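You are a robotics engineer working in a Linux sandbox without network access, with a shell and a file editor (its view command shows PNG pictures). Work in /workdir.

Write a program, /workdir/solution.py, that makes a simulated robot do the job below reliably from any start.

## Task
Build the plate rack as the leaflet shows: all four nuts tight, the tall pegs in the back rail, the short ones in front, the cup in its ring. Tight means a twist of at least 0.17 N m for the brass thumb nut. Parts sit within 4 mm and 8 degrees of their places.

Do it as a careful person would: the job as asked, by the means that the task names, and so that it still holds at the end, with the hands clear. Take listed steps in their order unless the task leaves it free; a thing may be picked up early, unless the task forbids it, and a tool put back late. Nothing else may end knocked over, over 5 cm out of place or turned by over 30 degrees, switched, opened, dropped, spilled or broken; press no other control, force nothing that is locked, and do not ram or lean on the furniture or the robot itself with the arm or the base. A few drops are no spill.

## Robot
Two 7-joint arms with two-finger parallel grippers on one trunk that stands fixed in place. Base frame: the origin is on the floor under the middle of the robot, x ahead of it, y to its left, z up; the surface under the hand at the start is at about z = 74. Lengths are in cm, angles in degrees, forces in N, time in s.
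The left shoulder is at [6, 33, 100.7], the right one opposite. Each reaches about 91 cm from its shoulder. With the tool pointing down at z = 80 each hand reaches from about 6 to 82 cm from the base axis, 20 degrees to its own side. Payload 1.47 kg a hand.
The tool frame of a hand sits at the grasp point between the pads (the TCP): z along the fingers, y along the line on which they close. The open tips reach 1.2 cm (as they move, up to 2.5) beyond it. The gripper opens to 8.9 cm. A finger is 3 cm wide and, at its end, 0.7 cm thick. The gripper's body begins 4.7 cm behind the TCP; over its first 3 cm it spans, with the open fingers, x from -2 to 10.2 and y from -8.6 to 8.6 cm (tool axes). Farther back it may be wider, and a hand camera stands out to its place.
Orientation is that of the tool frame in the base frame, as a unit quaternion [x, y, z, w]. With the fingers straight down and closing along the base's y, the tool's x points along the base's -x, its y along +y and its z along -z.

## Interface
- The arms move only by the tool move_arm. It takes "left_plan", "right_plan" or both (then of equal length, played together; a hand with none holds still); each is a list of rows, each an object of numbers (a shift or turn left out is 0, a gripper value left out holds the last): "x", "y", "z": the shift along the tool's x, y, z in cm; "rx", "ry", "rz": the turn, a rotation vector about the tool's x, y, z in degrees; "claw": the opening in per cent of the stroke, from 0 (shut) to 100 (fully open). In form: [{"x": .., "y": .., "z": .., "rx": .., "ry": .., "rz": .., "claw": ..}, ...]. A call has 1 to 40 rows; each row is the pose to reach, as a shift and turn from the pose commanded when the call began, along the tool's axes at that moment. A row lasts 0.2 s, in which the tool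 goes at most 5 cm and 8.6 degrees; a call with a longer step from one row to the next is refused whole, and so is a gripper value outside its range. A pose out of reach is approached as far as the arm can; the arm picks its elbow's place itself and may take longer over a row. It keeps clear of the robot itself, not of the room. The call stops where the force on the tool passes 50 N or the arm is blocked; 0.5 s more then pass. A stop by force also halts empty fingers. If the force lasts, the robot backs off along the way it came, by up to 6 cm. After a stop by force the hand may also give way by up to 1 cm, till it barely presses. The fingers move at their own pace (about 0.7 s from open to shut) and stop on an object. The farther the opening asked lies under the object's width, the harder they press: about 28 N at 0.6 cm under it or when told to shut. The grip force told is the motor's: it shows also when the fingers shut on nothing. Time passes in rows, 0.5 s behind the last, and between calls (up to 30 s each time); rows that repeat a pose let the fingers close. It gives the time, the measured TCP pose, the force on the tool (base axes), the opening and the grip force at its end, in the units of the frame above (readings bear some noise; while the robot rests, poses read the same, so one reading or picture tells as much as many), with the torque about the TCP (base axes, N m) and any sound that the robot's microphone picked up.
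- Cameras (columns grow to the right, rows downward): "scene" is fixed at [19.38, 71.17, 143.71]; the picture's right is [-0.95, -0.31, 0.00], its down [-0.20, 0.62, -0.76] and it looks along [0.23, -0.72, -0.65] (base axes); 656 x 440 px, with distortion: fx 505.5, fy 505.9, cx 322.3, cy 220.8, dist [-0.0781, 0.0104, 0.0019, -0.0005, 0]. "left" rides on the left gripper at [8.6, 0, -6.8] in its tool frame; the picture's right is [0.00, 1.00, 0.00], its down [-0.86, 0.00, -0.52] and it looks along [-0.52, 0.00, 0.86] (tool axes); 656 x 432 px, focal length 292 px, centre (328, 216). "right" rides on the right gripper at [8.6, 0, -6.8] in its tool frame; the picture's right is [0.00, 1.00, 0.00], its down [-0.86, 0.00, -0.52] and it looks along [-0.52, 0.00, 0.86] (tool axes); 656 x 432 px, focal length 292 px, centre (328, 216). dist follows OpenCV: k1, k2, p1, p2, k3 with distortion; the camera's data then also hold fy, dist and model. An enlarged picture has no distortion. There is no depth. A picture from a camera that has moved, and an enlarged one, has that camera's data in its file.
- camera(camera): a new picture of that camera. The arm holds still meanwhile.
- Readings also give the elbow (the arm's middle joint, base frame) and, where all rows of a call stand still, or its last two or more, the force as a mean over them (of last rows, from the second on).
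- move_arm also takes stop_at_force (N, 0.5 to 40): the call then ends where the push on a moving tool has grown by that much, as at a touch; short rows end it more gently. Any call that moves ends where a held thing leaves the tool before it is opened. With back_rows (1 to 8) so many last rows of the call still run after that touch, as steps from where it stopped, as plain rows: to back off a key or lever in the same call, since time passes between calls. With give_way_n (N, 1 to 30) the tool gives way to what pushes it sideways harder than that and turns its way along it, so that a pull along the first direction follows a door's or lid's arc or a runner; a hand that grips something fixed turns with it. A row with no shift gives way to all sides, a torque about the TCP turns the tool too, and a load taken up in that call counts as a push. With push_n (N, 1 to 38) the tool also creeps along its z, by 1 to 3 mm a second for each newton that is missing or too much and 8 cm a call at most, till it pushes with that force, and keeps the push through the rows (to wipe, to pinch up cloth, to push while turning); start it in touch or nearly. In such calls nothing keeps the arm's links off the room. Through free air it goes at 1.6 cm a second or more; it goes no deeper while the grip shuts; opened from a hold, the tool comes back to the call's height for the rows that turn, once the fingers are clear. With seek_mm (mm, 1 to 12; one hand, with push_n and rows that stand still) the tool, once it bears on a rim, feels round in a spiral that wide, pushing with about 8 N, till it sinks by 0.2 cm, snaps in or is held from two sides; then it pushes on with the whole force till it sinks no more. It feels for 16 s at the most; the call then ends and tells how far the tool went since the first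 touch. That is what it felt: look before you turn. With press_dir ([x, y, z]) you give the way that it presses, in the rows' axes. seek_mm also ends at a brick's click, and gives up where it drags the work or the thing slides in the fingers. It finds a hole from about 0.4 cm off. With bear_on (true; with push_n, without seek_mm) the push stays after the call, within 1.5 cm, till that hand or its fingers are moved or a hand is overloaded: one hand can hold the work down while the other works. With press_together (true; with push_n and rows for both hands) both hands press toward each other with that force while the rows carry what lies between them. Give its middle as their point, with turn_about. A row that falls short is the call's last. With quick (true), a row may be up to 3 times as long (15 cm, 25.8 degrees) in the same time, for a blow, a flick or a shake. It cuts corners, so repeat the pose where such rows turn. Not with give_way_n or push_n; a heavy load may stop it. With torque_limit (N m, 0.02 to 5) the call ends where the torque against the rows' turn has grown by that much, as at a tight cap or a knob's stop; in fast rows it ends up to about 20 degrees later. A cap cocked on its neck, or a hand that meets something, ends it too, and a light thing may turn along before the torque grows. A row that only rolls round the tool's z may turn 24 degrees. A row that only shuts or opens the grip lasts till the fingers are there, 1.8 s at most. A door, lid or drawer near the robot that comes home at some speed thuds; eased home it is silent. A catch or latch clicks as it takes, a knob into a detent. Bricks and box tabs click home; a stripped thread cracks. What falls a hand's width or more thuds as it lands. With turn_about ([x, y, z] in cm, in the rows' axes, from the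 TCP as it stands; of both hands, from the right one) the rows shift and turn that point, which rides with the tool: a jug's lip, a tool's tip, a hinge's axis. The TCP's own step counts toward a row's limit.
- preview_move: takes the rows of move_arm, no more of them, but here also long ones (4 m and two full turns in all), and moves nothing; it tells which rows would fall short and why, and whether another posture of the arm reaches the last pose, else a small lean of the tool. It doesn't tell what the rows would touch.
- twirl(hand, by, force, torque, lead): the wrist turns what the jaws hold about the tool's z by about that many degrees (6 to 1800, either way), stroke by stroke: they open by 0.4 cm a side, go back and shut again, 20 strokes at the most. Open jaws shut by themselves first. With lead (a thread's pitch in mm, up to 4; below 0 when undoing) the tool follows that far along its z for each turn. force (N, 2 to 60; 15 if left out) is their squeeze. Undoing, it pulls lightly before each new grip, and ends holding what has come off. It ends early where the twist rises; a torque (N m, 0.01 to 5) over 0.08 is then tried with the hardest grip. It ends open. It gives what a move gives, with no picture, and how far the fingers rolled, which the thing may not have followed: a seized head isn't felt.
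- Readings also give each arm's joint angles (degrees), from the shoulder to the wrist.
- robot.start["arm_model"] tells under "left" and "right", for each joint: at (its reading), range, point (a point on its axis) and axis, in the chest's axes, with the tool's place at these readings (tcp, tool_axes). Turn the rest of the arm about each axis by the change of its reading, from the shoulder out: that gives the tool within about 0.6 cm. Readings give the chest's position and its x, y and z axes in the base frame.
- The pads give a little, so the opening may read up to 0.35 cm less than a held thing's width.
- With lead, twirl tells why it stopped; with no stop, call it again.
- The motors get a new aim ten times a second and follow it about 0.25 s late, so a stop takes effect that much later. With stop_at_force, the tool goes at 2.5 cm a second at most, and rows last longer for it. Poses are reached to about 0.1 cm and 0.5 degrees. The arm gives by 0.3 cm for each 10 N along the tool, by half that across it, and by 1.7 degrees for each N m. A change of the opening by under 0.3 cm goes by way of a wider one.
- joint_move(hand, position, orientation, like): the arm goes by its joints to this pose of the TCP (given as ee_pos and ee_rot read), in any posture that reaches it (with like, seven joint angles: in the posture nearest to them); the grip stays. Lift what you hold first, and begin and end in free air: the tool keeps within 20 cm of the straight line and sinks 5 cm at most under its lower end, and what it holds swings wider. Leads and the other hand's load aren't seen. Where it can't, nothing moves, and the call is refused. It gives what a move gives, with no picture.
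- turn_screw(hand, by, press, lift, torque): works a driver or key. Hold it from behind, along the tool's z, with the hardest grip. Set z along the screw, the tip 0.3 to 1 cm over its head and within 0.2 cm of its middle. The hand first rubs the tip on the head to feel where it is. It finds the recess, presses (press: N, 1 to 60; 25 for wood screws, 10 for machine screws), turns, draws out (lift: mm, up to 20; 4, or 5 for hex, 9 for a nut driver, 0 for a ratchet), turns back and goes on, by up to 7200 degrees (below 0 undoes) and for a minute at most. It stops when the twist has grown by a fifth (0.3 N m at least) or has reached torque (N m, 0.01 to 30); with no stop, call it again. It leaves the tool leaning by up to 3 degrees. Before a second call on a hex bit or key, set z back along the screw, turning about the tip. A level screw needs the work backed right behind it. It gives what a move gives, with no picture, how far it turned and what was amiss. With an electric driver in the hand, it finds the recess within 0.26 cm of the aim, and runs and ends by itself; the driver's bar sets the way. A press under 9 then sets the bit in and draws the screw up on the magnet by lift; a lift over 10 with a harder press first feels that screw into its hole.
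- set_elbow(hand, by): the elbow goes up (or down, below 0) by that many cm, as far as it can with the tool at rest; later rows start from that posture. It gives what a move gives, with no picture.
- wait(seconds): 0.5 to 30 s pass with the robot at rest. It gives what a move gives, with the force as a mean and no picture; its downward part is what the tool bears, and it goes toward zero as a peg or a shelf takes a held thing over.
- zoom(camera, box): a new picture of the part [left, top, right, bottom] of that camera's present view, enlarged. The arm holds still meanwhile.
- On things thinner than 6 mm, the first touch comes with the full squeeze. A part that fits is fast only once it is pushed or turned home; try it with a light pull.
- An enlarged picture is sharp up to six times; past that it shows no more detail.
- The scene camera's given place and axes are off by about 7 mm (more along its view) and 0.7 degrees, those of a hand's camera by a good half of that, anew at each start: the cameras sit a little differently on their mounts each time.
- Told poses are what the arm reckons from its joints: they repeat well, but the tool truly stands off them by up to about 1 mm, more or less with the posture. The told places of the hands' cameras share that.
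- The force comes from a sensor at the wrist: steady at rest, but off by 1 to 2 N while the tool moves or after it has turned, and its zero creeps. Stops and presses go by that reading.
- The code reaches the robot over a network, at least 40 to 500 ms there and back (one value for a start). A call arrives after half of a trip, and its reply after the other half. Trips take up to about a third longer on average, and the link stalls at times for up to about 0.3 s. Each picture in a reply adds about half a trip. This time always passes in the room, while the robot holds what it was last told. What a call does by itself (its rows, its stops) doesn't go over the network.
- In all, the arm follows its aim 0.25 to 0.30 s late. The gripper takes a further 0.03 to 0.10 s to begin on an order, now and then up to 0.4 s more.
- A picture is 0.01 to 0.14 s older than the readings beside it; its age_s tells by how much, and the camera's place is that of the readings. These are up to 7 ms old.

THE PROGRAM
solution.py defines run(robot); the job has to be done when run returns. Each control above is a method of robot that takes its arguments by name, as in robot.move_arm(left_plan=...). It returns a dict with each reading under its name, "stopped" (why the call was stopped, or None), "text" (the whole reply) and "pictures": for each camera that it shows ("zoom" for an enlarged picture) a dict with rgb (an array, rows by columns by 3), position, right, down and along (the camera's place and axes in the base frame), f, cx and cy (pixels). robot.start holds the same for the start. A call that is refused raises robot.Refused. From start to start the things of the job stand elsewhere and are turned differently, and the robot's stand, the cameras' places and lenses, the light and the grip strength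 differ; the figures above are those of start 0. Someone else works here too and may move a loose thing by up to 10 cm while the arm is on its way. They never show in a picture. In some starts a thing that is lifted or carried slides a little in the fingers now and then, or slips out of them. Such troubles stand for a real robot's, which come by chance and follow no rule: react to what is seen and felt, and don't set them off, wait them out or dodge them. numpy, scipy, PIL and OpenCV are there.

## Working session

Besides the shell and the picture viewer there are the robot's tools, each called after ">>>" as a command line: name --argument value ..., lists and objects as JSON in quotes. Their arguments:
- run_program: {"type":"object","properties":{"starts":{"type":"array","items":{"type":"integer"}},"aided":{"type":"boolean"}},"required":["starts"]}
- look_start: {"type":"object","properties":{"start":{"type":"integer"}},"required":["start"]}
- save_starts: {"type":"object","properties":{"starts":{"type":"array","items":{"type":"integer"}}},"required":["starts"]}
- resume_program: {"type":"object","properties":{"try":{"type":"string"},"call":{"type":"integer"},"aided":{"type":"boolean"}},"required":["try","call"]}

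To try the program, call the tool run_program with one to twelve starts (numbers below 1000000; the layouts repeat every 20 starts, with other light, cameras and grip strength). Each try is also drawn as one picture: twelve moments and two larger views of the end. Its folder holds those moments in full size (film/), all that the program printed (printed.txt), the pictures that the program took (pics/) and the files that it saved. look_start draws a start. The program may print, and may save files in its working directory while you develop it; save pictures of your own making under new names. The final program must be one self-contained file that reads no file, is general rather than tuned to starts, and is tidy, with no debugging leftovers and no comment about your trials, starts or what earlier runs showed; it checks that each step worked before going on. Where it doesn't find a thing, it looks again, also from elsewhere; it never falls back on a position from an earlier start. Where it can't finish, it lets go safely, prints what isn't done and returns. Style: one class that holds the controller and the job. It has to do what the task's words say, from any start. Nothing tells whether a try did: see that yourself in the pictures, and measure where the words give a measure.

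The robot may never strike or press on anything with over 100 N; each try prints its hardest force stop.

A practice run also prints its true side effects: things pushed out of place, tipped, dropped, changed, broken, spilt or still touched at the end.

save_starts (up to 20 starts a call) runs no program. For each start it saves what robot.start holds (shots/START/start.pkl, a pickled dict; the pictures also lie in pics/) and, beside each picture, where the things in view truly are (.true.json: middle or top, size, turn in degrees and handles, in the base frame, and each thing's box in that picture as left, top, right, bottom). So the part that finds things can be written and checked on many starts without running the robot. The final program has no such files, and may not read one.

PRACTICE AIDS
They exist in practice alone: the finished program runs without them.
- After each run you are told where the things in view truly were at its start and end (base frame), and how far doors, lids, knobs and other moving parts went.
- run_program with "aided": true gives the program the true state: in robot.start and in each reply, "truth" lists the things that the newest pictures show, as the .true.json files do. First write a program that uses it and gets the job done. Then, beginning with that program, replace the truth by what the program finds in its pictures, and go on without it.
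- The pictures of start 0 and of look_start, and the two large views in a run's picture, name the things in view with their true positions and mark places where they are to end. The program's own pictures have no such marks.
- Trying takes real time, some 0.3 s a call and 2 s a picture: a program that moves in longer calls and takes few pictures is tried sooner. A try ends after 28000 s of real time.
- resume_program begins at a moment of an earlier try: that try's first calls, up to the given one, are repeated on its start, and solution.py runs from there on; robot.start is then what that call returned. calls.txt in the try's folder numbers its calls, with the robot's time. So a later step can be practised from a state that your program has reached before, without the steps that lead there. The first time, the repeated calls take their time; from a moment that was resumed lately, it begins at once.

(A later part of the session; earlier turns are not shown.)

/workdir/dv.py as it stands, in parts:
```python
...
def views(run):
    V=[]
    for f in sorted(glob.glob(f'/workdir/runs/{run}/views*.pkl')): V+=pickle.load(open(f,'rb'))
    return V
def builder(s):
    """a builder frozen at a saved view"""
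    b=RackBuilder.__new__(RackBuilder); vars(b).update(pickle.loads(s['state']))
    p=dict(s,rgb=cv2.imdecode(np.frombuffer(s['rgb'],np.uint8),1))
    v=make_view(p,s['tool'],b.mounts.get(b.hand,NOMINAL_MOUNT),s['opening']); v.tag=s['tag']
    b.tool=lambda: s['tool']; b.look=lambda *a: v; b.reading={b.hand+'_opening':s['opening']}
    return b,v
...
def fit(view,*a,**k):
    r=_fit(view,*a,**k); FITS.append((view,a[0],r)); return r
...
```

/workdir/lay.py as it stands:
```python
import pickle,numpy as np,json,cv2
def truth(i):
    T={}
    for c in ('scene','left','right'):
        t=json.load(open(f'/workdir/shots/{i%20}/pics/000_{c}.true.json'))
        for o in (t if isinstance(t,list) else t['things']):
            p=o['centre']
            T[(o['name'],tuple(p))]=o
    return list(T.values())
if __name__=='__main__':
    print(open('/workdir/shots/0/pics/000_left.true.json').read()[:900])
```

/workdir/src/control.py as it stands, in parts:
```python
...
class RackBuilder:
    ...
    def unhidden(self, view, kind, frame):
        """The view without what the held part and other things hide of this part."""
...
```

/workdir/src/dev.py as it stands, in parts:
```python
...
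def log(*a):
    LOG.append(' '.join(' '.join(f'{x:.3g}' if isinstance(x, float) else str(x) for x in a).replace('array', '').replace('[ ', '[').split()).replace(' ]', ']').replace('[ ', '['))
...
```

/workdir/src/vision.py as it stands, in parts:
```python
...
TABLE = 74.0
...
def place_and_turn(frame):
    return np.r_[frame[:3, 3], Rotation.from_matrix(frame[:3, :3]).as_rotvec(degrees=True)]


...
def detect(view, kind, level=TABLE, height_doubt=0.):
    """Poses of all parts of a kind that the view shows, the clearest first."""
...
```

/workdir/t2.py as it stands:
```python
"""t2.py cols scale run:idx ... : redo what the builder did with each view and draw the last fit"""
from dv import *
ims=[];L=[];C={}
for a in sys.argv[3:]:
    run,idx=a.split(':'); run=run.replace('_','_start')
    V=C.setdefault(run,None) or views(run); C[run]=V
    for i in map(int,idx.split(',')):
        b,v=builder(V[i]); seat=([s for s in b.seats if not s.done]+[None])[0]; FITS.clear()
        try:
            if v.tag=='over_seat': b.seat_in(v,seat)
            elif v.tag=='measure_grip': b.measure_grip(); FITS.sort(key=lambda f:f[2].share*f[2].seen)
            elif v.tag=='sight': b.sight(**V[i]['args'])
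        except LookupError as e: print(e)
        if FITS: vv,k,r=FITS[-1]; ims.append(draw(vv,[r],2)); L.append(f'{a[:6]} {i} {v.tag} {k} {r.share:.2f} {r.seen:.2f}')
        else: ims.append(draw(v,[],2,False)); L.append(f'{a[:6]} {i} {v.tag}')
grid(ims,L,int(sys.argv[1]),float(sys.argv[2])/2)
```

>>> run_program --starts '[40,42,43,45,47,48,49,50,52,53]' --aided true

```text
start 40: the program ran to its end; ended at 0 s after 0 calls; force stops 0; side effects: none; picture: runs/012_start40/film.png
truly, at the start (base frame, cm): blue drip board middle [52.7, 5.8, 76.8], turned -91.0 degrees; notched bearer middle [48.7, 28.8, 75.0], turned -96.0 degrees; peg rail middle [30.4, 6.2, 75.0], turned -87.0 degrees; notched bearer middle [55.9, 35.2, 75.0], turned -91.0 degrees; peg rail middle [36.8, 6.2, 75.0], turned -83.0 degrees; short peg middle [59.7, -24.4, 77.9], turned -83.0 degrees; short peg middle [56.1, -24.8, 77.9], turned -83.0 degrees; short peg middle [52.6, -25.3, 77.9], turned -83.0 degrees; short peg middle [49.0, -25.7, 77.9], turned -83.0 degrees; short peg middle [45.4, -26.1, 77.9], turned -83.0 degrees; tall peg middle [60.4, -29.9, 80.1], turned -83.0 degrees; tall peg middle [56.8, -30.4, 80.1], turned -83.0 degrees; tall peg middle [53.2, -30.8, 80.1], turned -83.0 degrees; tall peg middle [49.7, -31.2, 80.1], turned -83.0 degrees; tall peg middle [46.1, -31.7, 80.1], turned -83.0 degrees; cutlery cup middle [34.3, 32.9, 78.5], turned -77.0 degrees
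truly, at the end (base frame, cm): blue drip board middle [52.7, 5.8, 76.8], turned -91.0 degrees; notched bearer middle [48.7, 28.8, 75.0], turned -96.0 degrees; peg rail middle [30.4, 6.2, 75.0], turned -87.0 degrees; notched bearer middle [55.9, 35.2, 75.0], turned -91.0 degrees; peg rail middle [36.8, 6.2, 75.0], turned -83.0 degrees; short peg middle [59.7, -24.4, 77.9], turned -83.0 degrees; short peg middle [56.1, -24.8, 77.9], turned -83.0 degrees; short peg middle [52.6, -25.3, 77.9], turned -83.0 degrees; short peg middle [49.0, -25.7, 77.9], turned -83.0 degrees; short peg middle [45.4, -26.1, 77.9], turned -83.0 degrees; tall peg middle [60.4, -29.9, 80.1], turned -83.0 degrees; tall peg middle [56.8, -30.4, 80.1], turned -83.0 degrees; tall peg middle [53.2, -30.8, 80.1], turned -83.0 degrees; tall peg middle [49.7, -31.2, 80.1], turned -83.0 degrees; tall peg middle [46.1, -31.7, 80.1], turned -83.0 degrees; cutlery cup middle [34.3, 32.9, 78.5], turned -77.0 degrees
Trying again: there is no room for the hand before the leaflet.
Trying again: there is no room for the hand before the leaflet.
Trying again: there is no room for the hand before the leaflet.
Trying again: there is no room for the hand before the leaflet.
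Trying again: there is no room for the hand before the leaflet.
Stopped: a step went wrong time and again. Not done: bearer, bearer, rail, rail, nut, nut, nut, nut, tall peg, tall peg, tall peg, tall peg, tall peg, short peg, short peg, short peg, short peg, short peg, cup
Traceback (most recent call last):
  File "solution.py", line 1140, in run
    EXPERIMENT(b) if 'EXPERIMENT' in globals() else b.build()
                                                    ~~~~~~~^^
  File "solution.py", line 1095, in build
    self.park()
    ~~~~~~~~~^^
  File "solution.py", line 659, in park
    self.travel(raised(self.stance, max(0, 104 - self.stance[2])))
    ~~~~~~~~~~~^^^^^^^^^^^^^^^^^^^^^^^^^^^^^^^^^^^^^^^^^^^^^^^^^^^
  File "solution.py", line 636, in travel
    raise LookupError('there is no room for the hand before the leaflet')
LookupError: there is no room for the hand before the leaflet

start 42: the program ran to its end; ended at 670 s after 369 calls; force stops 0; side effects: none; picture: runs/012_start42/film.png
truly, at the start (base frame, cm): blue drip board middle [60.6, 23.2, 76.8], turned -86.0 degrees; notched bearer middle [59.8, 51.2, 75.0], turned -79.0 degrees; peg rail middle [42.7, 24.4, 75.0], turned -83.0 degrees; notched bearer middle [43.5, 57.5, 75.0], turned -63.0 degrees; peg rail middle [48.3, 23.1, 75.0], turned -90.0 degrees; short peg middle [75.2, -2.7, 77.9], turned -90.0 degrees; short peg middle [71.6, -2.7, 77.9], turned -90.0 degrees; short peg middle [68.0, -2.7, 77.9], turned -90.0 degrees; short peg middle [64.4, -2.7, 77.9], turned -90.0 degrees; short peg middle [60.8, -2.7, 77.9], turned -90.0 degrees; tall peg middle [75.2, -8.3, 80.1], turned -90.0 degrees; tall peg middle [71.6, -8.3, 80.1], turned -90.0 degrees; tall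 peg middle [68.0, -8.3, 80.1], turned -90.0 degrees; tall peg middle [64.4, -8.3, 80.1], turned -90.0 degrees; tall peg middle [60.8, -8.3, 80.1], turned -90.0 degrees; cutlery cup middle [46.5, 46.3, 78.5], turned -103.0 degrees
truly, at the end (base frame, cm): blue drip board middle [60.3, 23.2, 76.8], turned -86.0 degrees; notched bearer middle [59.4, 38.4, 76.2], turned -86.0 degrees; peg rail middle [64.3, 27.4, 77.4], turned -86.0 degrees; notched bearer middle [60.8, 16.0, 76.2], turned -86.0 degrees; peg rail middle [55.9, 26.9, 77.4], turned -86.0 degrees; short peg middle [75.2, -2.7, 77.9], turned -90.0 degrees; short peg middle [71.6, -2.7, 77.9], turned -90.0 degrees; short peg middle [68.0, -2.7, 77.9], turned -90.0 degrees; short peg middle [64.4, -2.7, 77.9], turned -90.0 degrees; short peg middle [60.8, -2.7, 77.9], turned -90.0 degrees; tall peg middle [75.2, -8.3, 80.1], turned -90.0 degrees; tall peg middle [71.6, -8.3, 80.1], turned -90.0 degrees; tall peg middle [68.0, -8.3, 80.1], turned -90.0 degrees; tall peg middle [64.4, -8.3, 80.1], turned -90.0 degrees; tall peg middle [60.8, -8.3, 80.1], turned -90.0 degrees; cutlery cup middle [46.5, 46.3, 78.5], turned -103.0 degrees
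Trying again: the bearer was not where it had been seen.
Trying again: the nut slipped out of the fingers.
Trying again: the fingers met something on their way down to the nut.
Trying again: the fingers met something on their way down to the nut.
Trying again: the fingers met something on their way down to the nut.
Trying again: the fingers met something on their way down to the nut.
Trying again: the fingers met something on their way down to the nut.
Trying again: the fingers met something on their way down to the nut.
Stopped: a step went wrong time and again. Not done: nut, tall peg, tall peg, tall peg, tall peg, tall peg, short peg, short peg, short peg, short peg, short peg, cup

start 43: the program ran to its end; ended at 972 s after 455 calls; force stops 0; side effects: none; picture: runs/012_start43/film.png
truly, at the start (base frame, cm): blue drip board middle [44.8, 16.4, 76.8], turned -90.0 degrees; notched bearer middle [43.8, 40.2, 75.0], turned 102.0 degrees; peg rail middle [26.3, 26.6, 75.0], turned -87.0 degrees; notched bearer middle [49.2, 48.5, 75.0], turned 77.0 degrees; peg rail middle [32.6, 17.3, 75.0], turned -88.0 degrees; short peg middle [55.0, -10.1, 77.9], turned -109.0 degrees; short peg middle [51.6, -8.9, 77.9], turned -109.0 degrees; short peg middle [48.2, -7.8, 77.9], turned -109.0 degrees; short peg middle [44.8, -6.6, 77.9], turned -109.0 degrees; short peg middle [41.4, -5.4, 77.9], turned -109.0 degrees; tall peg middle [53.2, -15.4, 80.1], turned -109.0 degrees; tall peg middle [49.8, -14.2, 80.1], turned -109.0 degrees; tall peg middle [46.4, -13.1, 80.1], turned -109.0 degrees; tall peg middle [43.0, -11.9, 80.1], turned -109.0 degrees; tall peg middle [39.6, -10.7, 80.1], turned -109.0 degrees; cutlery cup middle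 [33.2, 50.8, 78.5], turned -104.0 degrees
truly, at the end (base frame, cm): blue drip board middle [44.6, 16.4, 76.8], turned -90.0 degrees; notched bearer middle [44.6, 9.2, 76.2], turned 90.0 degrees; peg rail middle [48.8, 20.3, 77.4], turned -91.0 degrees; notched bearer middle [44.7, 31.6, 76.2], turned 90.0 degrees; peg rail middle [40.4, 20.3, 77.4], turned -90.0 degrees; short peg middle [55.1, -10.0, 77.9], turned -109.0 degrees; short peg middle [51.6, -8.9, 77.9], turned -109.0 degrees; short peg middle [48.2, -7.7, 77.9], turned -109.0 degrees; short peg middle [44.8, -6.5, 77.9], turned -109.0 degrees; short peg middle [41.4, -5.4, 77.9], turned -109.0 degrees; tall peg middle [53.2, -15.3, 80.1], turned -109.0 degrees; tall peg middle [48.8, 16.9, 82.5], turned 180.0 degrees; tall peg middle [48.9, 20.3, 82.5], turned 179.0 degrees; tall peg middle [48.9, 23.7, 82.5], turned -171.0 degrees; tall peg middle [48.9, 27.1, 82.5], turned 168.0 degrees; cutlery cup middle [33.2, 50.8, 78.5], turned -104.0 degrees
Trying again: the fingers did not get hold of the tall peg.
Stopped: no tall peg is left in the stand. Not done: tall peg, short peg, short peg, short peg, short peg, short peg, cup

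start 45: the program ran to its end; ended at 634 s after 347 calls; force stops 0; side effects: pr block tipped; pr nut3 is still touched; picture: runs/012_start45/film.png
truly, at the start (base frame, cm): blue drip board middle [46.4, 15.5, 76.8], turned -95.0 degrees; notched bearer middle [48.1, 37.4, 75.0], turned -90.0 degrees; peg rail middle [26.5, 13.5, 75.0], turned -83.0 degrees; notched bearer middle [53.8, 45.6, 75.0], turned -89.0 degrees; peg rail middle [33.3, 13.1, 75.0], turned -90.0 degrees; short peg middle [51.6, -11.6, 77.9], turned -101.0 degrees; short peg middle [48.1, -10.9, 77.9], turned -101.0 degrees; short peg middle [44.5, -10.2, 77.9], turned -101.0 degrees; short peg middle [41.0, -9.5, 77.9], turned -101.0 degrees; short peg middle [37.5, -8.8, 77.9], turned -101.0 degrees; tall peg middle [50.5, -17.1, 80.1], turned -101.0 degrees; tall peg middle [47.0, -16.4, 80.1], turned -101.0 degrees; tall peg middle [43.5, -15.7, 80.1], turned -101.0 degrees; tall peg middle [39.9, -15.0, 80.1], turned -101.0 degrees; tall peg middle [36.4, -14.3, 80.1], turned -101.0 degrees; cutlery cup middle [30.4, 41.6, 78.5], turned -119.0 degrees
truly, at the end (base frame, cm): blue drip board middle [41.2, 7.2, 76.8], turned -87.0 degrees; notched bearer middle [41.6, 0.1, 76.2], turned -87.0 degrees; peg rail middle [44.7, 11.3, 79.1], turned -85.0 degrees; notched bearer middle [40.5, 22.4, 76.2], turned -87.0 degrees; peg rail middle [36.9, 11.1, 77.4], turned -87.0 degrees; short peg middle [52.7, -7.3, 75.3], turned 45.0 degrees; short peg middle [45.8, -8.9, 75.8], turned 2.0 degrees; short peg middle [41.5, -8.4, 76.9], turned -57.0 degrees; short peg middle [38.4, -9.8, 75.8], turned 9.0 degrees; tall peg middle [52.1, -6.1, 81.0], turned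 32.0 degrees; tall peg middle [48.7, -6.7, 81.0], turned 31.0 degrees; tall peg middle [45.3, -7.2, 81.0], turned 30.0 degrees; tall peg middle [41.9, -7.7, 81.0], turned 28.0 degrees; tall peg middle [38.1, -8.1, 80.9], turned 168.0 degrees; cutlery cup middle [30.4, 41.6, 78.5], turned -119.0 degrees; brass thumb nut middle [36.4, 22.2, 79.1], turned -41.0 degrees
Trying again: the fingers did not get hold of the nut.
Stopped: no board is to be seen. Not done: nut, nut, tall peg, tall peg, tall peg, tall peg, tall peg, short peg, short peg, short peg, short peg, short peg, cup

start 47: the program ran to its end; ended at 616 s after 348 calls; force stops 0; side effects: none; picture: runs/012_start47/film.png
truly, at the start (base frame, cm): blue drip board middle [47.9, 7.4, 76.8], turned -89.0 degrees; notched bearer middle [60.1, 37.0, 75.0], turned 113.0 degrees; peg rail middle [27.8, 9.4, 75.0], turned -88.0 degrees; notched bearer middle [43.3, 35.1, 75.0], turned -18.0 degrees; peg rail middle [35.0, 10.9, 75.0], turned -88.0 degrees; short peg middle [50.5, -18.1, 77.9], turned -96.0 degrees; short peg middle [46.9, -17.7, 77.9], turned -96.0 degrees; short peg middle [43.4, -17.3, 77.9], turned -96.0 degrees; short peg middle [39.8, -16.9, 77.9], turned -96.0 degrees; short peg middle [36.2, -16.5, 77.9], turned -96.0 degrees; tall peg middle [49.9, -23.6, 80.1], turned -96.0 degrees; tall peg middle [46.3, -23.2, 80.1], turned -96.0 degrees; tall peg middle [42.7, -22.8, 80.1], turned -96.0 degrees; tall peg middle [39.2, -22.4, 80.1], turned -96.0 degrees; tall peg middle [35.6, -22.0, 80.1], turned -96.0 degrees; cutlery cup middle [29.6, 31.5, 78.5], turned 63.0 degrees
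truly, at the end (base frame, cm): blue drip board middle [47.5, 7.5, 76.8], turned -89.0 degrees; notched bearer middle [47.3, 22.7, 76.2], turned 91.0 degrees; peg rail middle [51.6, 11.5, 77.4], turned -89.0 degrees; notched bearer middle [47.6, 0.2, 76.2], turned -89.0 degrees; peg rail middle [43.2, 11.4, 77.4], turned -89.0 degrees; short peg middle [52.7, -23.0, 77.9], turned -66.0 degrees; short peg middle [49.8, -25.1, 77.9], turned -67.0 degrees; short peg middle [46.8, -27.1, 77.9], turned -56.0 degrees; short peg middle [43.9, -29.2, 77.9], turned -66.0 degrees; short peg middle [40.9, -31.2, 77.9], turned -67.0 degrees; tall peg middle [55.9, -27.6, 80.1], turned -43.0 degrees; tall peg middle [53.0, -29.7, 80.1], turned -66.0 degrees; tall peg middle [50.0, -31.7, 80.1], turned -21.0 degrees; tall peg middle [47.1, -34.1, 80.2], turned -66.0 degrees; tall peg middle [44.1, -36.3, 80.2], turned -43.0 degrees; cutlery cup middle [29.6, 31.5, 78.5], turned 63.0 degrees
Trying again: the nut was not where it had been seen.
Trying again: the nut was not where it had been seen.
Trying again: the nut was not where it had been seen.
Trying again: the nut was not where it had been seen.
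Trying again: the arm was held up on its way (stopped in row 6 (left hand): the arm was blocked (hand on something outside); the commanded pose is now the measured one).
Stopped: a step went wrong time and again. Not done: nut, tall peg, tall peg, tall peg, tall peg, tall peg, short peg, short peg, short peg, short peg, short peg, cup

start 48: the program ran to its end; ended at 857 s after 427 calls; force stops 0; side effects: dw basket was pushed out of place; dw valve was pushed out of place; picture: runs/012_start48/film.png
truly, at the start (base frame, cm): blue drip board middle [57.4, 20.4, 76.8], turned -87.0 degrees; notched bearer middle [56.9, 42.8, 75.0], turned -81.0 degrees; peg rail middle [35.7, 21.6, 75.0], turned -88.0 degrees; notched bearer middle [55.7, 50.2, 75.0], turned 93.0 degrees; peg rail middle [43.7, 16.7, 75.0], turned -85.0 degrees; short peg middle [59.1, -6.7, 77.9], turned -67.0 degrees; short peg middle [55.8, -8.1, 77.9], turned -67.0 degrees; short peg middle [52.5, -9.5, 77.9], turned -67.0 degrees; short peg middle [49.2, -10.9, 77.9], turned -67.0 degrees; short peg middle [45.9, -12.4, 77.9], turned -67.0 degrees; tall peg middle [61.3, -11.8, 80.1], turned -67.0 degrees; tall peg middle [58.0, -13.2, 80.1], turned -67.0 degrees; tall peg middle [54.7, -14.7, 80.1], turned -67.0 degrees; tall peg middle [51.4, -16.1, 80.1], turned -67.0 degrees; tall peg middle [48.1, -17.5, 80.1], turned -67.0 degrees; cutlery cup middle [44.6, 43.5, 78.5], turned -97.0 degrees
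truly, at the end (base frame, cm): blue drip board middle [57.3, 20.4, 76.8], turned -88.0 degrees; notched bearer middle [57.5, 13.2, 76.2], turned -88.0 degrees; peg rail middle [61.3, 24.6, 77.4], turned -88.0 degrees; notched bearer middle [56.7, 35.6, 76.2], turned 92.0 degrees; peg rail middle [52.9, 24.3, 77.4], turned -88.0 degrees; short peg middle [52.5, -25.3, 77.9], turned -71.0 degrees; short peg middle [49.1, -26.5, 77.9], turned -72.0 degrees; short peg middle [45.7, -27.7, 77.9], turned -72.0 degrees; short peg middle [42.3, -28.9, 77.9], turned -71.0 degrees; short peg middle [38.9, -30.0, 77.9], turned -71.0 degrees; tall peg middle [54.4, -30.6, 80.1], turned -73.0 degrees; tall peg middle [51.0, -31.7, 80.1], turned -76.0 degrees; tall peg middle [47.4, -33.4, 80.2], turned -59.0 degrees; tall peg middle [44.2, -34.1, 80.1], turned -70.0 degrees; tall peg middle [40.8, -35.3, 80.1], turned -71.0 degrees; cutlery cup middle [44.6, 43.5, 78.5], turned -97.0 degrees
Trying again: the fingers did not get hold of the nut.
Trying again: the fingers did not get hold of the nut.
Trying again: the nut was not where it had been seen.
Trying again: the nut was not where it had been seen.
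Stopped: no nut is to be seen. Not done: nut, tall peg, tall peg, tall peg, tall peg, tall peg, short peg, short peg, short peg, short peg, short peg, cup

start 49: the program ran to its end; ended at 368 s after 199 calls; force stops 0; side effects: none; picture: runs/012_start49/film.png
truly, at the start (base frame, cm): blue drip board middle [54.9, 16.3, 76.8], turned -91.0 degrees; notched bearer middle [55.2, 38.6, 75.0], turned -85.0 degrees; peg rail middle [38.8, 15.0, 75.0], turned -89.0 degrees; notched bearer middle [42.6, 46.1, 75.0], turned -115.0 degrees; peg rail middle [43.4, 11.5, 75.0], turned -89.0 degrees; short peg middle [67.5, -17.6, 77.9], turned -119.0 degrees; short peg middle [64.4, -15.9, 77.9], turned -119.0 degrees; short peg middle [61.2, -14.1, 77.9], turned -119.0 degrees; short peg middle [58.1, -12.4, 77.9], turned -119.0 degrees; short peg middle [55.0, -10.6, 77.9], turned -119.0 degrees; tall peg middle [64.8, -22.5, 80.1], turned -119.0 degrees; tall peg middle [61.7, -20.8, 80.1], turned -119.0 degrees; tall peg middle [58.5, -19.0, 80.1], turned -119.0 degrees; tall peg middle [55.4, -17.3, 80.1], turned -119.0 degrees; tall peg middle [52.2, -15.5, 80.1], turned -119.0 degrees; cutlery cup middle [38.2, 36.0, 78.5], turned -120.0 degrees
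truly, at the end (base frame, cm): blue drip board middle [54.7, 16.3, 76.8], turned -91.0 degrees; notched bearer middle [54.8, 31.6, 76.2], turned -90.0 degrees; peg rail middle [58.9, 20.2, 77.4], turned -91.0 degrees; notched bearer middle [54.5, 9.2, 76.2], turned -91.0 degrees; peg rail middle [50.5, 20.5, 77.4], turned -91.0 degrees; short peg middle [67.5, -17.6, 77.9], turned -119.0 degrees; short peg middle [64.4, -15.9, 77.9], turned -119.0 degrees; short peg middle [61.2, -14.1, 77.9], turned -119.0 degrees; short peg middle [58.1, -12.4, 77.9], turned -119.0 degrees; short peg middle [55.0, -10.6, 77.9], turned -119.0 degrees; tall peg middle [64.8, -22.5, 80.1], turned -119.0 degrees; tall peg middle [61.7, -20.8, 80.1], turned -119.0 degrees; tall peg middle [58.5, -19.0, 80.1], turned -119.0 degrees; tall peg middle [55.4, -17.3, 80.1], turned -119.0 degrees; tall peg middle [52.2, -15.5, 80.1], turned -119.0 degrees; cutlery cup middle [38.2, 36.0, 78.5], turned -120.0 degrees
Trying again: the fingers did not get hold of the bearer.
Trying again: the nut slipped out of the fingers.
Trying again: the arm did not get to where it was sent.
Trying again: the arm did not get to where it was sent.
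Trying again: the arm did not get to where it was sent.
Trying again: the arm did not get to where it was sent.
Stopped: a step went wrong time and again. Not done: nut, nut, nut, tall peg, tall peg, tall peg, tall peg, tall peg, short peg, short peg, short peg, short peg, short peg, cup
Traceback (most recent call last):
  File "solution.py", line 1140, in run
    EXPERIMENT(b) if 'EXPERIMENT' in globals() else b.build()
                                                    ~~~~~~~^^
  File "solution.py", line 1095, in build
    self.park()
    ~~~~~~~~~^^
  File "solution.py", line 659, in park
    self.travel(raised(self.stance, max(0, 104 - self.stance[2])))
    ~~~~~~~~~~~^^^^^^^^^^^^^^^^^^^^^^^^^^^^^^^^^^^^^^^^^^^^^^^^^^^
  File "solution.py", line 655, in travel
    raise LookupError('the arm did not get to where it was sent')
LookupError: the arm did not get to where it was sent

start 50: the program ran to its end; ended at 662 s after 414 calls; force stops 0; side effects: pr nut3 is still touched; picture: runs/012_start50/film.png
truly, at the start (base frame, cm): blue drip board middle [57.3, 2.0, 76.8], turned -91.0 degrees; notched bearer middle [56.1, 26.6, 75.0], turned -98.0 degrees; peg rail middle [34.6, -1.3, 75.0], turned -91.0 degrees; notched bearer middle [62.8, 34.5, 75.0], turned -92.0 degrees; peg rail middle [43.4, 6.3, 75.0], turned -76.0 degrees; short peg middle [66.9, -26.8, 77.9], turned -105.0 degrees; short peg middle [63.4, -25.9, 77.9], turned -105.0 degrees; short peg middle [59.9, -25.0, 77.9], turned -105.0 degrees; short peg middle [56.4, -24.1, 77.9], turned -105.0 degrees; short peg middle [52.9, -23.2, 77.9], turned -105.0 degrees; tall peg middle [65.5, -32.2, 80.1], turned -105.0 degrees; tall peg middle [62.0, -31.3, 80.1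], turned -105.0 degrees; tall peg middle [58.5, -30.4, 80.1], turned -105.0 degrees; tall peg middle [55.0, -29.5, 80.1], turned -105.0 degrees; tall peg middle [51.5, -28.6, 80.1], turned -105.0 degrees; cutlery cup middle [41.0, 28.7, 78.5], turned 18.0 degrees
truly, at the end (base frame, cm): blue drip board middle [57.2, 2.0, 76.8], turned -91.0 degrees; notched bearer middle [57.1, -5.2, 76.2], turned -91.0 degrees; peg rail middle [53.1, 6.1, 77.4], turned -91.0 degrees; notched bearer middle [57.4, 17.2, 76.2], turned -91.0 degrees; peg rail middle [61.5, 5.9, 77.4], turned -91.0 degrees; short peg middle [66.9, -26.8, 77.9], turned -105.0 degrees; short peg middle [63.4, -25.9, 77.9], turned -105.0 degrees; short peg middle [59.9, -25.0, 77.9], turned -105.0 degrees; short peg middle [56.4, -24.1, 77.9], turned -105.0 degrees; short peg middle [52.9, -23.2, 77.9], turned -105.0 degrees; tall peg middle [65.5, -32.2, 80.1], turned -105.0 degrees; tall peg middle [62.0, -31.3, 80.1], turned -105.0 degrees; tall peg middle [58.5, -30.4, 80.1], turned -105.0 degrees; tall peg middle [55.0, -29.5, 80.1], turned -105.0 degrees; tall peg middle [51.5, -28.6, 80.1], turned -105.0 degrees; cutlery cup middle [41.0, 28.7, 78.5], turned 18.0 degrees
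Trying again: the fingers did not get hold of the nut.
Trying again: the fingers did not get hold of the nut.
Trying again: the place for the nut is not to be seen.
Trying again: the place for the nut is not to be seen.
Trying again: the place for the nut is not to be seen.
Stopped: a step went wrong time and again. Not done: nut, tall peg, tall peg, tall peg, tall peg, tall peg, short peg, short peg, short peg, short peg, short peg, cup

start 52: the program ran to its end; ended at 758 s after 395 calls; force stops 0; side effects: none; picture: runs/012_start52/film.png
truly, at the start (base frame, cm): blue drip board middle [60.1, 10.0, 76.8], turned -88.0 degrees; notched bearer middle [74.4, 41.0, 75.0], turned 85.0 degrees; peg rail middle [40.5, 7.4, 75.0], turned -95.0 degrees; notched bearer middle [59.8, 34.5, 75.0], turned 79.0 degrees; peg rail middle [48.4, 8.4, 75.0], turned -91.0 degrees; short peg middle [68.5, -21.1, 77.9], turned -112.0 degrees; short peg middle [65.2, -19.7, 77.9], turned -112.0 degrees; short peg middle [61.9, -18.3, 77.9], turned -112.0 degrees; short peg middle [58.6, -17.0, 77.9], turned -112.0 degrees; short peg middle [55.2, -15.6, 77.9], turned -112.0 degrees; tall peg middle [66.4, -26.3, 80.1], turned -112.0 degrees; tall peg middle [63.1, -24.9, 80.1], turned -112.0 degrees; tall peg middle [59.8, -23.5, 80.1], turned -112.0 degrees; tall peg middle [56.4, -22.2, 80.1], turned -112.0 degrees; tall peg middle [53.1, -20.8, 80.1], turned -112.0 degrees; cutlery cup middle [45.4, 32.4, 78.5], turned 142.0 degrees
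truly, at the end (base frame, cm): blue drip board middle [59.8, 10.2, 76.8], turned -87.0 degrees; notched bearer middle [59.1, 25.4, 76.2], turned 93.0 degrees; peg rail middle [63.8, 14.4, 77.4], turned -87.0 degrees; notched bearer middle [60.1, 3.0, 76.2], turned 93.0 degrees; peg rail middle [55.4, 13.9, 77.4], turned -87.0 degrees; short peg middle [44.1, -17.2, 78.1], turned 100.0 degrees; short peg middle [47.3, -15.9, 78.3], turned 74.0 degrees; short peg middle [50.6, -14.6, 78.6], turned 100.0 degrees; short peg middle [54.0, -13.2, 78.8], turned 123.0 degrees; short peg middle [57.3, -12.0, 79.1], turned 123.0 degrees; tall peg middle [41.7, -12.5, 80.5], turned 123.0 degrees; tall peg middle [45.0, -11.2, 80.7], turned 123.0 degrees; tall peg middle [48.4, -9.9, 81.0], turned 101.0 degrees; tall peg middle [51.7, -8.6, 81.2], turned 101.0 degrees; tall peg middle [55.1, -7.3, 81.5], turned 78.0 degrees; cutlery cup middle [45.4, 32.4, 78.5], turned 142.0 degrees
Trying again: there is no room for the hand before the leaflet.
Trying again: there is no room for the hand before the leaflet.
Trying again: there is no room for the hand before the leaflet.
Trying again: there is no room for the hand before the leaflet.
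Trying again: there is no room for the hand before the leaflet.
Stopped: a step went wrong time and again. Not done: tall peg, tall peg, tall peg, tall peg, tall peg, short peg, short peg, short peg, short peg, short peg, cup

start 53: the program ran to its end; ended at 154 s after 79 calls; force stops 0; side effects: none; picture: runs/012_start53/film.png
truly, at the start (base frame, cm): blue drip board middle [55.5, 13.2, 76.8], turned -87.0 degrees; notched bearer middle [57.1, 36.1, 75.0], turned 90.0 degrees; peg rail middle [37.3, 16.7, 75.0], turned -94.0 degrees; notched bearer middle [66.9, 47.9, 75.0], turned -83.0 degrees; peg rail middle [42.9, 19.8, 75.0], turned -94.0 degrees; short peg middle [67.7, -15.9, 77.9], turned -109.0 degrees; short peg middle [64.3, -14.8, 77.9], turned -109.0 degrees; short peg middle [60.9, -13.6, 77.9], turned -109.0 degrees; short peg middle [57.5, -12.4, 77.9], turned -109.0 degrees; short peg middle [54.1, -11.2, 77.9], turned -109.0 degrees; tall peg middle [65.9, -21.2, 80.1], turned -109.0 degrees; tall peg middle [62.5, -20.1, 80.1], turned -109.0 degrees; tall peg middle [59.1, -18.9, 80.1], turned -109.0 degrees; tall peg middle [55.7, -17.7, 80.1], turned -109.0 degrees; tall peg middle [52.3, -16.5, 80.1], turned -109.0 degrees; cutlery cup middle [41.4, 41.0, 78.5], turned 16.0 degrees
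truly, at the end (base frame, cm): blue drip board middle [55.5, 13.2, 76.8], turned -87.0 degrees; notched bearer middle [57.1, 36.1, 75.0], turned 90.0 degrees; peg rail middle [37.3, 16.7, 75.0], turned -94.0 degrees; notched bearer middle [66.9, 47.9, 75.0], turned -83.0 degrees; peg rail middle [42.9, 19.8, 75.0], turned -94.0 degrees; short peg middle [67.7, -15.9, 77.9], turned -109.0 degrees; short peg middle [64.3, -14.8, 77.9], turned -109.0 degrees; short peg middle [60.9, -13.6, 77.9], turned -109.0 degrees; short peg middle [57.5, -12.4, 77.9], turned -109.0 degrees; short peg middle [54.1, -11.2, 77.9], turned -109.0 degrees; tall peg middle [65.9, -21.2, 80.1], turned -109.0 degrees; tall peg middle [62.5, -20.1, 80.1], turned -109.0 degrees; tall peg middle [59.1, -18.9, 80.1], turned -109.0 degrees; tall peg middle [55.7, -17.7, 80.1], turned -109.0 degrees; tall peg middle [52.3, -16.5, 80.1], turned -109.0 degrees; cutlery cup middle [41.4, 41.0, 78.5], turned 16.0 degrees
Trying again: the rails were not seen well enough to check the camera by.
Trying again: the rails were not seen well enough to check the camera by.
Trying again: the rails were not seen well enough to check the camera by.
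Trying again: the rails were not seen well enough to check the camera by.
Trying again: the rails were not seen well enough to check the camera by.
Stopped: a step went wrong time and again. Not done: bearer, bearer, rail, rail, nut, nut, nut, nut, tall peg, tall peg, tall peg, tall peg, tall peg, short peg, short peg, short peg, short peg, short peg, cup
```

```bash
cd /workdir && cat > ctx.sh <<'E'
#!/bin/bash
# ctx.sh RUN PATTERN BEFORE AFTER [N]
grep -m${5:-1} -B$3 -A$4 -E "$2" runs/${1/_/_start}/log.txt | sed -e "s/stopped in row/row/; s/'stop_at_force': /saf/; s/'torque_limit': /tq/; s/it sank and bears again, or is held from two sides/SANK/; s/the [a-z]* tool went since the first touch/went/; s/view_from_above/vfa/; s/the torque grew by the amount asked/TORQUE/" | cut -c1-${W:-170}
E
chmod +x ctx.sh; ./ctx.sh 012_42 "slipped" 5 0;  ./ctx.sh 012_42 "fingers met" 9 0; echo; ./ctx.sh 012_49 "slipped" 3 14; echo; for s in 43 45 48 49 50; do ./ctx.sh 012_$s "did not get hold" 3 0 2 | grep -v TROUBLE; done
```

```text
#92 t169.1 l mv 6 {saf7} [43.36 -0.29 76.88] [-0. 0.3 0.1] F [0. 0.1 0.] M [-0.01 -0.01 -0.01] o3.24/0 J 28 ez 125
#93 t170.3 l mv 2 [43.35 -0.29 76.88] [-0. 0.3 0.1] o2.48/24 J 28 ez 125
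#94 V37 sight 2.6
sight nut [-0.03 -0. 0. 0. 0. 0.] 0.933 0.804
#95 t172.8 l mv 18 [48.59 10.86 84.36] [-26.1 0.2 -0.1] o0.0/19 J -6 ez 128 row 9: the held thing left the tool MEAS
TROUBLE the nut slipped out of the fingers
#241 V49 sight 3.1
sight nut [-0.05 -0.02 0.23 0. 0. -0.] 0.911 1
==== SEAT 6 call 241
plan nut left 2.36 [52.69 -8.76 77.03 0. 8.] [63.64 38.7 81.43 -86.1 8.] 0
#242 t458.8 l mv 12 [52.81 -8.82 83.52] [0.2 8. 0.1] o3.32/0 J 44 ez 122
#243 V50 sight 3.4
sight nut [-0.04 -0.09 0. 0. 0. 0.] 1 1
#244 t460.9 l mv 6 [52.64 -8.8 78.56] [0.2 8. 0.1] o3.32/0 J 45 ez 120
#245 t462.7 l mv 6 {saf7} [52.98 -8.99 77.88] [0.2 9.3 0.4] F [0.1 0.2 0.1] M [-0.01 0.02 0.] o3.32/0 J 46 ez 120 row 6: FORCE LINE
TROUBLE the fingers met something on their way down to the nut

#178 V44 sight 2.7
sight nut [-0.03 -0.02 0. 0. 0. 0.] 0.848 0.821
#179 t345.1 l mv 19 [51.4 7.31 84.42] [-66.3 0.2 -0.1] o0.0/21 J 1 ez 117 row 14: the held thing left the tool MEAS
TROUBLE the nut slipped out of the fingers
plan nut left 2.32 [35.4 -16.55 76.85 0. 0.] [50.4 9.22 81.25 -91.29 0.] 0
#180 t348.2 l mv 13 [38.05 -12.42 83.93] [-12.1 -0.2 0.1] o3.27/0 J 83 ez 109
#181 t349.2 l set_elbow {'by': 25} [38.08 -12.39 83.95] [-12.1 -0.1 0.1] o3.27/0 J 83 ez 110
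#182 t350.3 l mv 6 [38.08 -12.39 83.94] [-12.1 -0.1 0.1] o3.27/0 J 83 ez 110
#183 t351.2 l set_elbow {'by': 25} [38.08 -12.39 83.94] [-12.1 -0.1 0.1] o3.27/0 J 83 ez 110
TROUBLE the arm did not get to where it was sent
plan nut left 2.32 [35.4 -16.55 76.85 0. 0.] [50.4 9.22 81.25 -91.29 0.] 0
#184 t352.4 l mv 6 [38.08 -12.39 83.94] [-12.1 -0.1 0.1] o3.27/0 J 83 ez 110
#185 t353.4 l set_elbow {'by': 25} [38.08 -12.39 83.94] [-12.1 -0.1 0.1] o3.27/0 J 83 ez 110
#186 t354.5 l mv 6 [38.08 -12.39 83.94] [-12.1 -0.1 0.1] o3.27/0 J 83 ez 110
#187 t355.4 l set_elbow {'by': 25} [38.08 -12.39 83.94] [-12.1 -0.1 0.1] o3.27/0 J 83 ez 110
TROUBLE the arm did not get to where it was sent
plan nut left 2.32 [35.4 -16.55 76.85 0. 0.] [50.4 9.22 81.25 -91.29 0.] 0
#188 t356.6 l mv 6 [38.08 -12.39 83.94] [-12.1 -0.1 0.1] o3.27/0 J 83 ez 110

#452 V85 sight 3.1
sight tall peg [-0.05 -0.14 0. 0. 0. 0.] 0.478 0.479
#453 t962.8 l mv 2 [53.25 -15.26 84.85] [-49. 8. -0.2] o2.08/0 J -1 ez 119
#129 t246.2 l mv 6 {saf7} [31.36 -3. 76.83] [-0.2 -0. -0.] F [-0.2 0.2 0.1] M [-0.03 -0.02 0.] o3.23/0 J 67 ez 127
#130 t247.4 l mv 2 [31.36 -3. 76.83] [-0.2 -0. -0.] o0.0/22 J 67 ez 127
#131 t248.9 l mv 2 [31.36 -3. 76.83] [-0.2 -0. -0.] o3.28/0 J 67 ez 127
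#169 t348.3 l mv 6 {saf7} [37.91 -5.57 76.77] [0.3 0.1 -0.1] F [-0.1 0. 0.3] M [-0.01 -0.01 -0.01] o3.27/0 J 40 ez 125
#170 t349.7 l mv 2 [37.91 -5.57 76.78] [0.3 0.1 -0.1] o0.0/23 J 40 ez 125
#171 t351.4 l mv 2 [37.91 -5.57 76.78] [0.3 0.1 -0.1] o3.27/0 J 40 ez 125
--
#264 V55 sight 2.6
sight nut [-0.05 0.03 0. 0. 0. 0.] 0.778 0.804
#265 t550.5 l mv 2 [38.12 -12.13 76.85] [0.5 0. -0.2] o3.32/0 J 54 ez 123
#39 t82.8 l mv 8 {saf7} [55.21 38.63 76.81] [4.9 0. -0.1] F [-0.1 0. 0.] M [0. -0.01 0.] o3.33/0 J -29 ez 123
#40 t84.3 l mv 2 [55.22 38.63 76.82] [4.9 0. -0.1] o0.0/21 J -29 ez 123
#41 t85.7 l mv 2 [55.22 38.63 76.82] [4.9 0. -0.1] o3.27/0 J -29 ez 123
#349 V61 sight 2.4
sight nut [0.05 0.07 0. 0. 0. 0.] 0.771 0.857
#350 t582.9 l mv 2 [43.8 -36.66 77.27] [-60. 32.1 -0.2] o3.32/0 J 19 ez 109
--
#358 V64 sight 2.4
sight nut [0.04 0.02 0. 0. 0. 0.] 0.771 0.857
#359 t595.3 l mv 2 [43.87 -36.65 77.32] [-60.2 32. 0.1] o3.32/0 J 19 ez 109
```

```bash
cd /workdir && grep -h -E "stock nut \[\(" runs/012_start42/log.txt | head -4; grep -h -E "^(board|stand)|V[0-9]+ view" runs/012_start53/log.txt | head -8; ./ctx.sh 012_50 "not to be seen" 0 8; grep -h "^stand" runs/012*/log.txt;  python3 t2.py 4 .62 012_42:50 012_43:85 012_48:55 012_50:61,64 012_53:3,4,5,6 >/dev/null
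```

```text
stock nut [([52.69, -8.76, 74. , 0.]), ([50.03, 1.45, 74. , 0.]), ([43.45, -0.2 , 74. , 0.]), ([44.04, -12.58, 74. , 0.])] 0
stock nut [([52.66, -8.79, 74. , 0.]), ([43.33, -0.66, 74. , 0.])] 0
stock nut [([52.66, -8.8 , 74. , 0.])] 0
stock nut [([52.69, -8.86, 74. , 0.])] 0
#6 V1 view_from_above 1
#9 V2 view_from_above 1
board [56.29 16.97 74. 0. 0. -87.07] leaflet [68.99 14.8 74. 0. 0. -89.89]
#11 V3 view_from_above 1
#13 V4 view_from_above 1
#15 V5 view_from_above 1
#18 V6 view_from_above 1
#21 V8 view_from_above 1
TROUBLE the place for the nut is not to be seen
#383 t626.0 l mv 8 [57.03 -5.14 84.87] [-91.1 32.5 0.] o2.51/28 J -52 ez 117
#384 V77 measure_grip 2.8
grip nut change [0.01 -0. 0.03 -0. 0.16 0.] 0.979 0.839
#385 V78 over_seat 1
frame [-0.01 -0.02 -0. 0. 0. 0.22] 0.297 0.0898
#386 t628.5 l mv 8 [57.47 2.64 95.77] [-93.7 15.2 0.2] o2.51/27 J -52 ez 123
#387 V79 vfa 1
#388 t631.2 l mv 8 [57.1 -5.12 84.83] [-91.3 32.5 -0.2] o2.51/28 J -52 ez 117
stand [47.39 -10.36 74. 0. 0. -18.95]
stand [75.2 -1.54 74. 0. 0. 90.05]
```

View /workdir/pics/m.png

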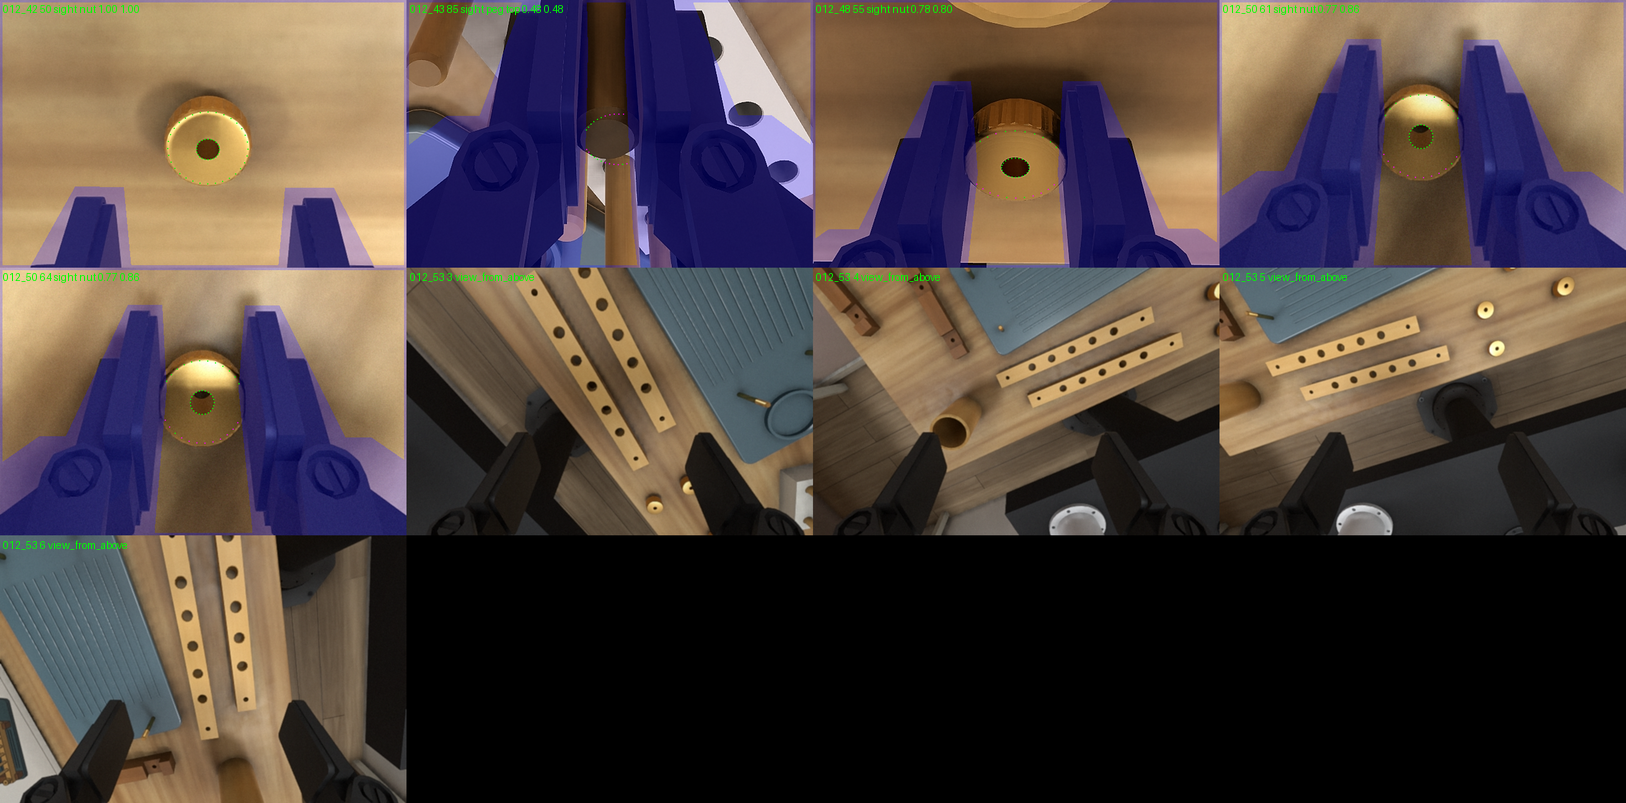

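```bash
cd /workdir && W=120 ./ctx.sh 012_49 "slipped" 22 0 | grep -v sight; grep -h -B7 "^turned" runs/012*/log.txt | grep -E "limit': 0.2" | sed -E "s/.*limit': ([0-9.]*).*M \[[^ ]* [^ ]* ([^ ]*)\] o[0-9.]*\/([0-9]*).*ez [0-9]*( stopped in row ([0-9]*))?.*/\1:\2:F\3:r\5/" | tr '\n' ' '; python3 - <<'E'
from dv import *
V=views('012_start53')
b,v=builder(V[2]); R=detect(v,'rail',TABLE,1); print([place_and_turn(r) for r in R],[place_and_turn(r) for r in detect(v,'cup',TABLE,1)])
for i in (3,4,5,6):
    b,v=builder(V[i])
    for rail in R:
        r=fit(b.unhidden(v,'rail',rail),'rail',rail,(1,1,1,0,1,3),(1,.6,.3,.15,.1)); print(i,place_and_turn(inv(rail)@r.pose),r.share,r.seen)
E
ls runs/012_start49/film | tail -4
```

```text
#164 t322.1 l mv 8 {tq0.14} [50.73 31.55 81.26] [-64.8 -0.2 0.1] F [-0.4 0.4 -0.1] M [-0.06 0.03 -0.07] o2.57/28 J -35 e
#165 t323.2 l mv 1 [50.73 31.55 81.27] [-64.3 -0.2 0.1] o3.23/0 J -34 ez 126
#166 t325.3 l mv 7 [50.81 31.66 81.24] [8.7 0.3 0.1] o3.23/0 J 28 ez 128
#167 t326.4 l mv 1 [50.81 31.63 81.23] [8.7 0.3 0.1] o2.51/28 J 28 ez 128
#168 t328.0 l mv 15 {tq0.27} [50.82 31.61 81.23] [1.7 0. -0.1] F [0.5 -0.2 0.] M [-0.07 0.02 0.] o2.51/28 J 22 ez 127 ro
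#169 t329.1 l mv 1 [50.82 31.61 81.23] [1.7 0. -0.1] o3.33/0 J 23 ez 127
turned 2.04e+03
#170 t330.9 l mv 6 [50.82 31.64 85.78] [1.7 0. -0.1] o3.33/0 J 16 ez 129
==== SEAT 5 call 171
plan nut left 2.32 [41.93 -7.4 76.85 -0. 0.] [50.4 9.22 81.25 -91.29 0.] 0
#172 t335.2 l mv 16 [41.95 -7.47 83.33] [-0. -0.1 -0.1] o3.33/0 J 77 ez 121
#173 t336.1 l set_elbow {'by': 25} [41.95 -7.46 83.34] [-0. -0.1 -0.1] o3.33/0 J 77 ez 121
#175 t338.2 l mv 6 [41.86 -7.41 78.38] [-0. -0.1 -0.1] o3.33/0 J 82 ez 118
#176 t340.1 l mv 6 {saf7} [41.88 -7.44 76.8] [-0. -0.1 -0.1] F [-0.1 0. 0.] M [0. -0.01 0.01] o3.33/0 J 84 ez 116
#177 t341.4 l mv 2 [41.87 -7.44 76.81] [-0. -0.1 -0.1] o2.57/28 J 84 ez 116
#179 t345.1 l mv 19 [51.4 7.31 84.42] [-66.3 0.2 -0.1] o0.0/21 J 1 ez 117 row 14: the held thing left the tool MEAS
TROUBLE the nut slipped out of the fingers
0.27:-0.08:F24:r9 0.27:-0.04:F24:r3 0.27:-0.18:F24:r10 0.27:-0.08:F28:r6 0.27:0.19:F28:r 0.23:-0.16:F28:r3 0.27:0.:F28:r15 0.27:-0.02:F28:r8 0.27:-0.09:F28:r15 0.27:-0.1:F28:r6 0.27:-0.05:F28:r12 0.27:-0.05:F28:r7 0.27:-0.07:F27:r6 0.27:-0.13:F28:r10 0.27:0.19:F27:r 0.23:-0.03:F28:r3 0.27:-0.09:F27:r3 0.27:0.:F28:r3 0.27:-0.08:F28:r14 0.27:-0.15:F28:r12 0.27:-0.16:F28:r3 0.27:-0.2:F28:r5 0.27:-0.14:F28:r9 0.27:-0.22:F28:r9 0.27:-0.19:F28:r5 [array([43.86, 19.52, 74.  ,  0.  ,  0.  , 86.48]), array([ 38.22,  16.4 ,  74.  ,  -0.  ,  -0.  , -93.59])] [array([42.14, 40.85, 74.  ,  0.  ,  0.  ,  0.  ])]
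3 [ 0.79  0.4   0.6  -0.   -0.56 -0.06] 1.0 0.8009708737864077
3 [-0.81 -0.37  0.51 -0.    0.48 -0.05] 1.0 1.0
4 [-0.41  0.24  0.58  0.    0.41 -0.07] 1.0 1.0
4 [ 0.42 -0.22  0.5  -0.   -0.52 -0.07] 1.0 1.0
5 [-0.28  0.13  0.49  0.    0.07 -0.11] 1.0 1.0
5 [ 0.27 -0.11  0.47 -0.   -0.12 -0.16] 1.0 1.0
6 [-0.08 -0.59 -0.25  0.    0.11 -0.84] 0.10396039603960396 0.9805825242718447
6 [-0.12 -0.28 -0.15  0.    0.05 -0.1 ] 0.11797752808988764 0.8640776699029126
08_215s.png
09_255s.png
10_316s.png
11_368s.png
```

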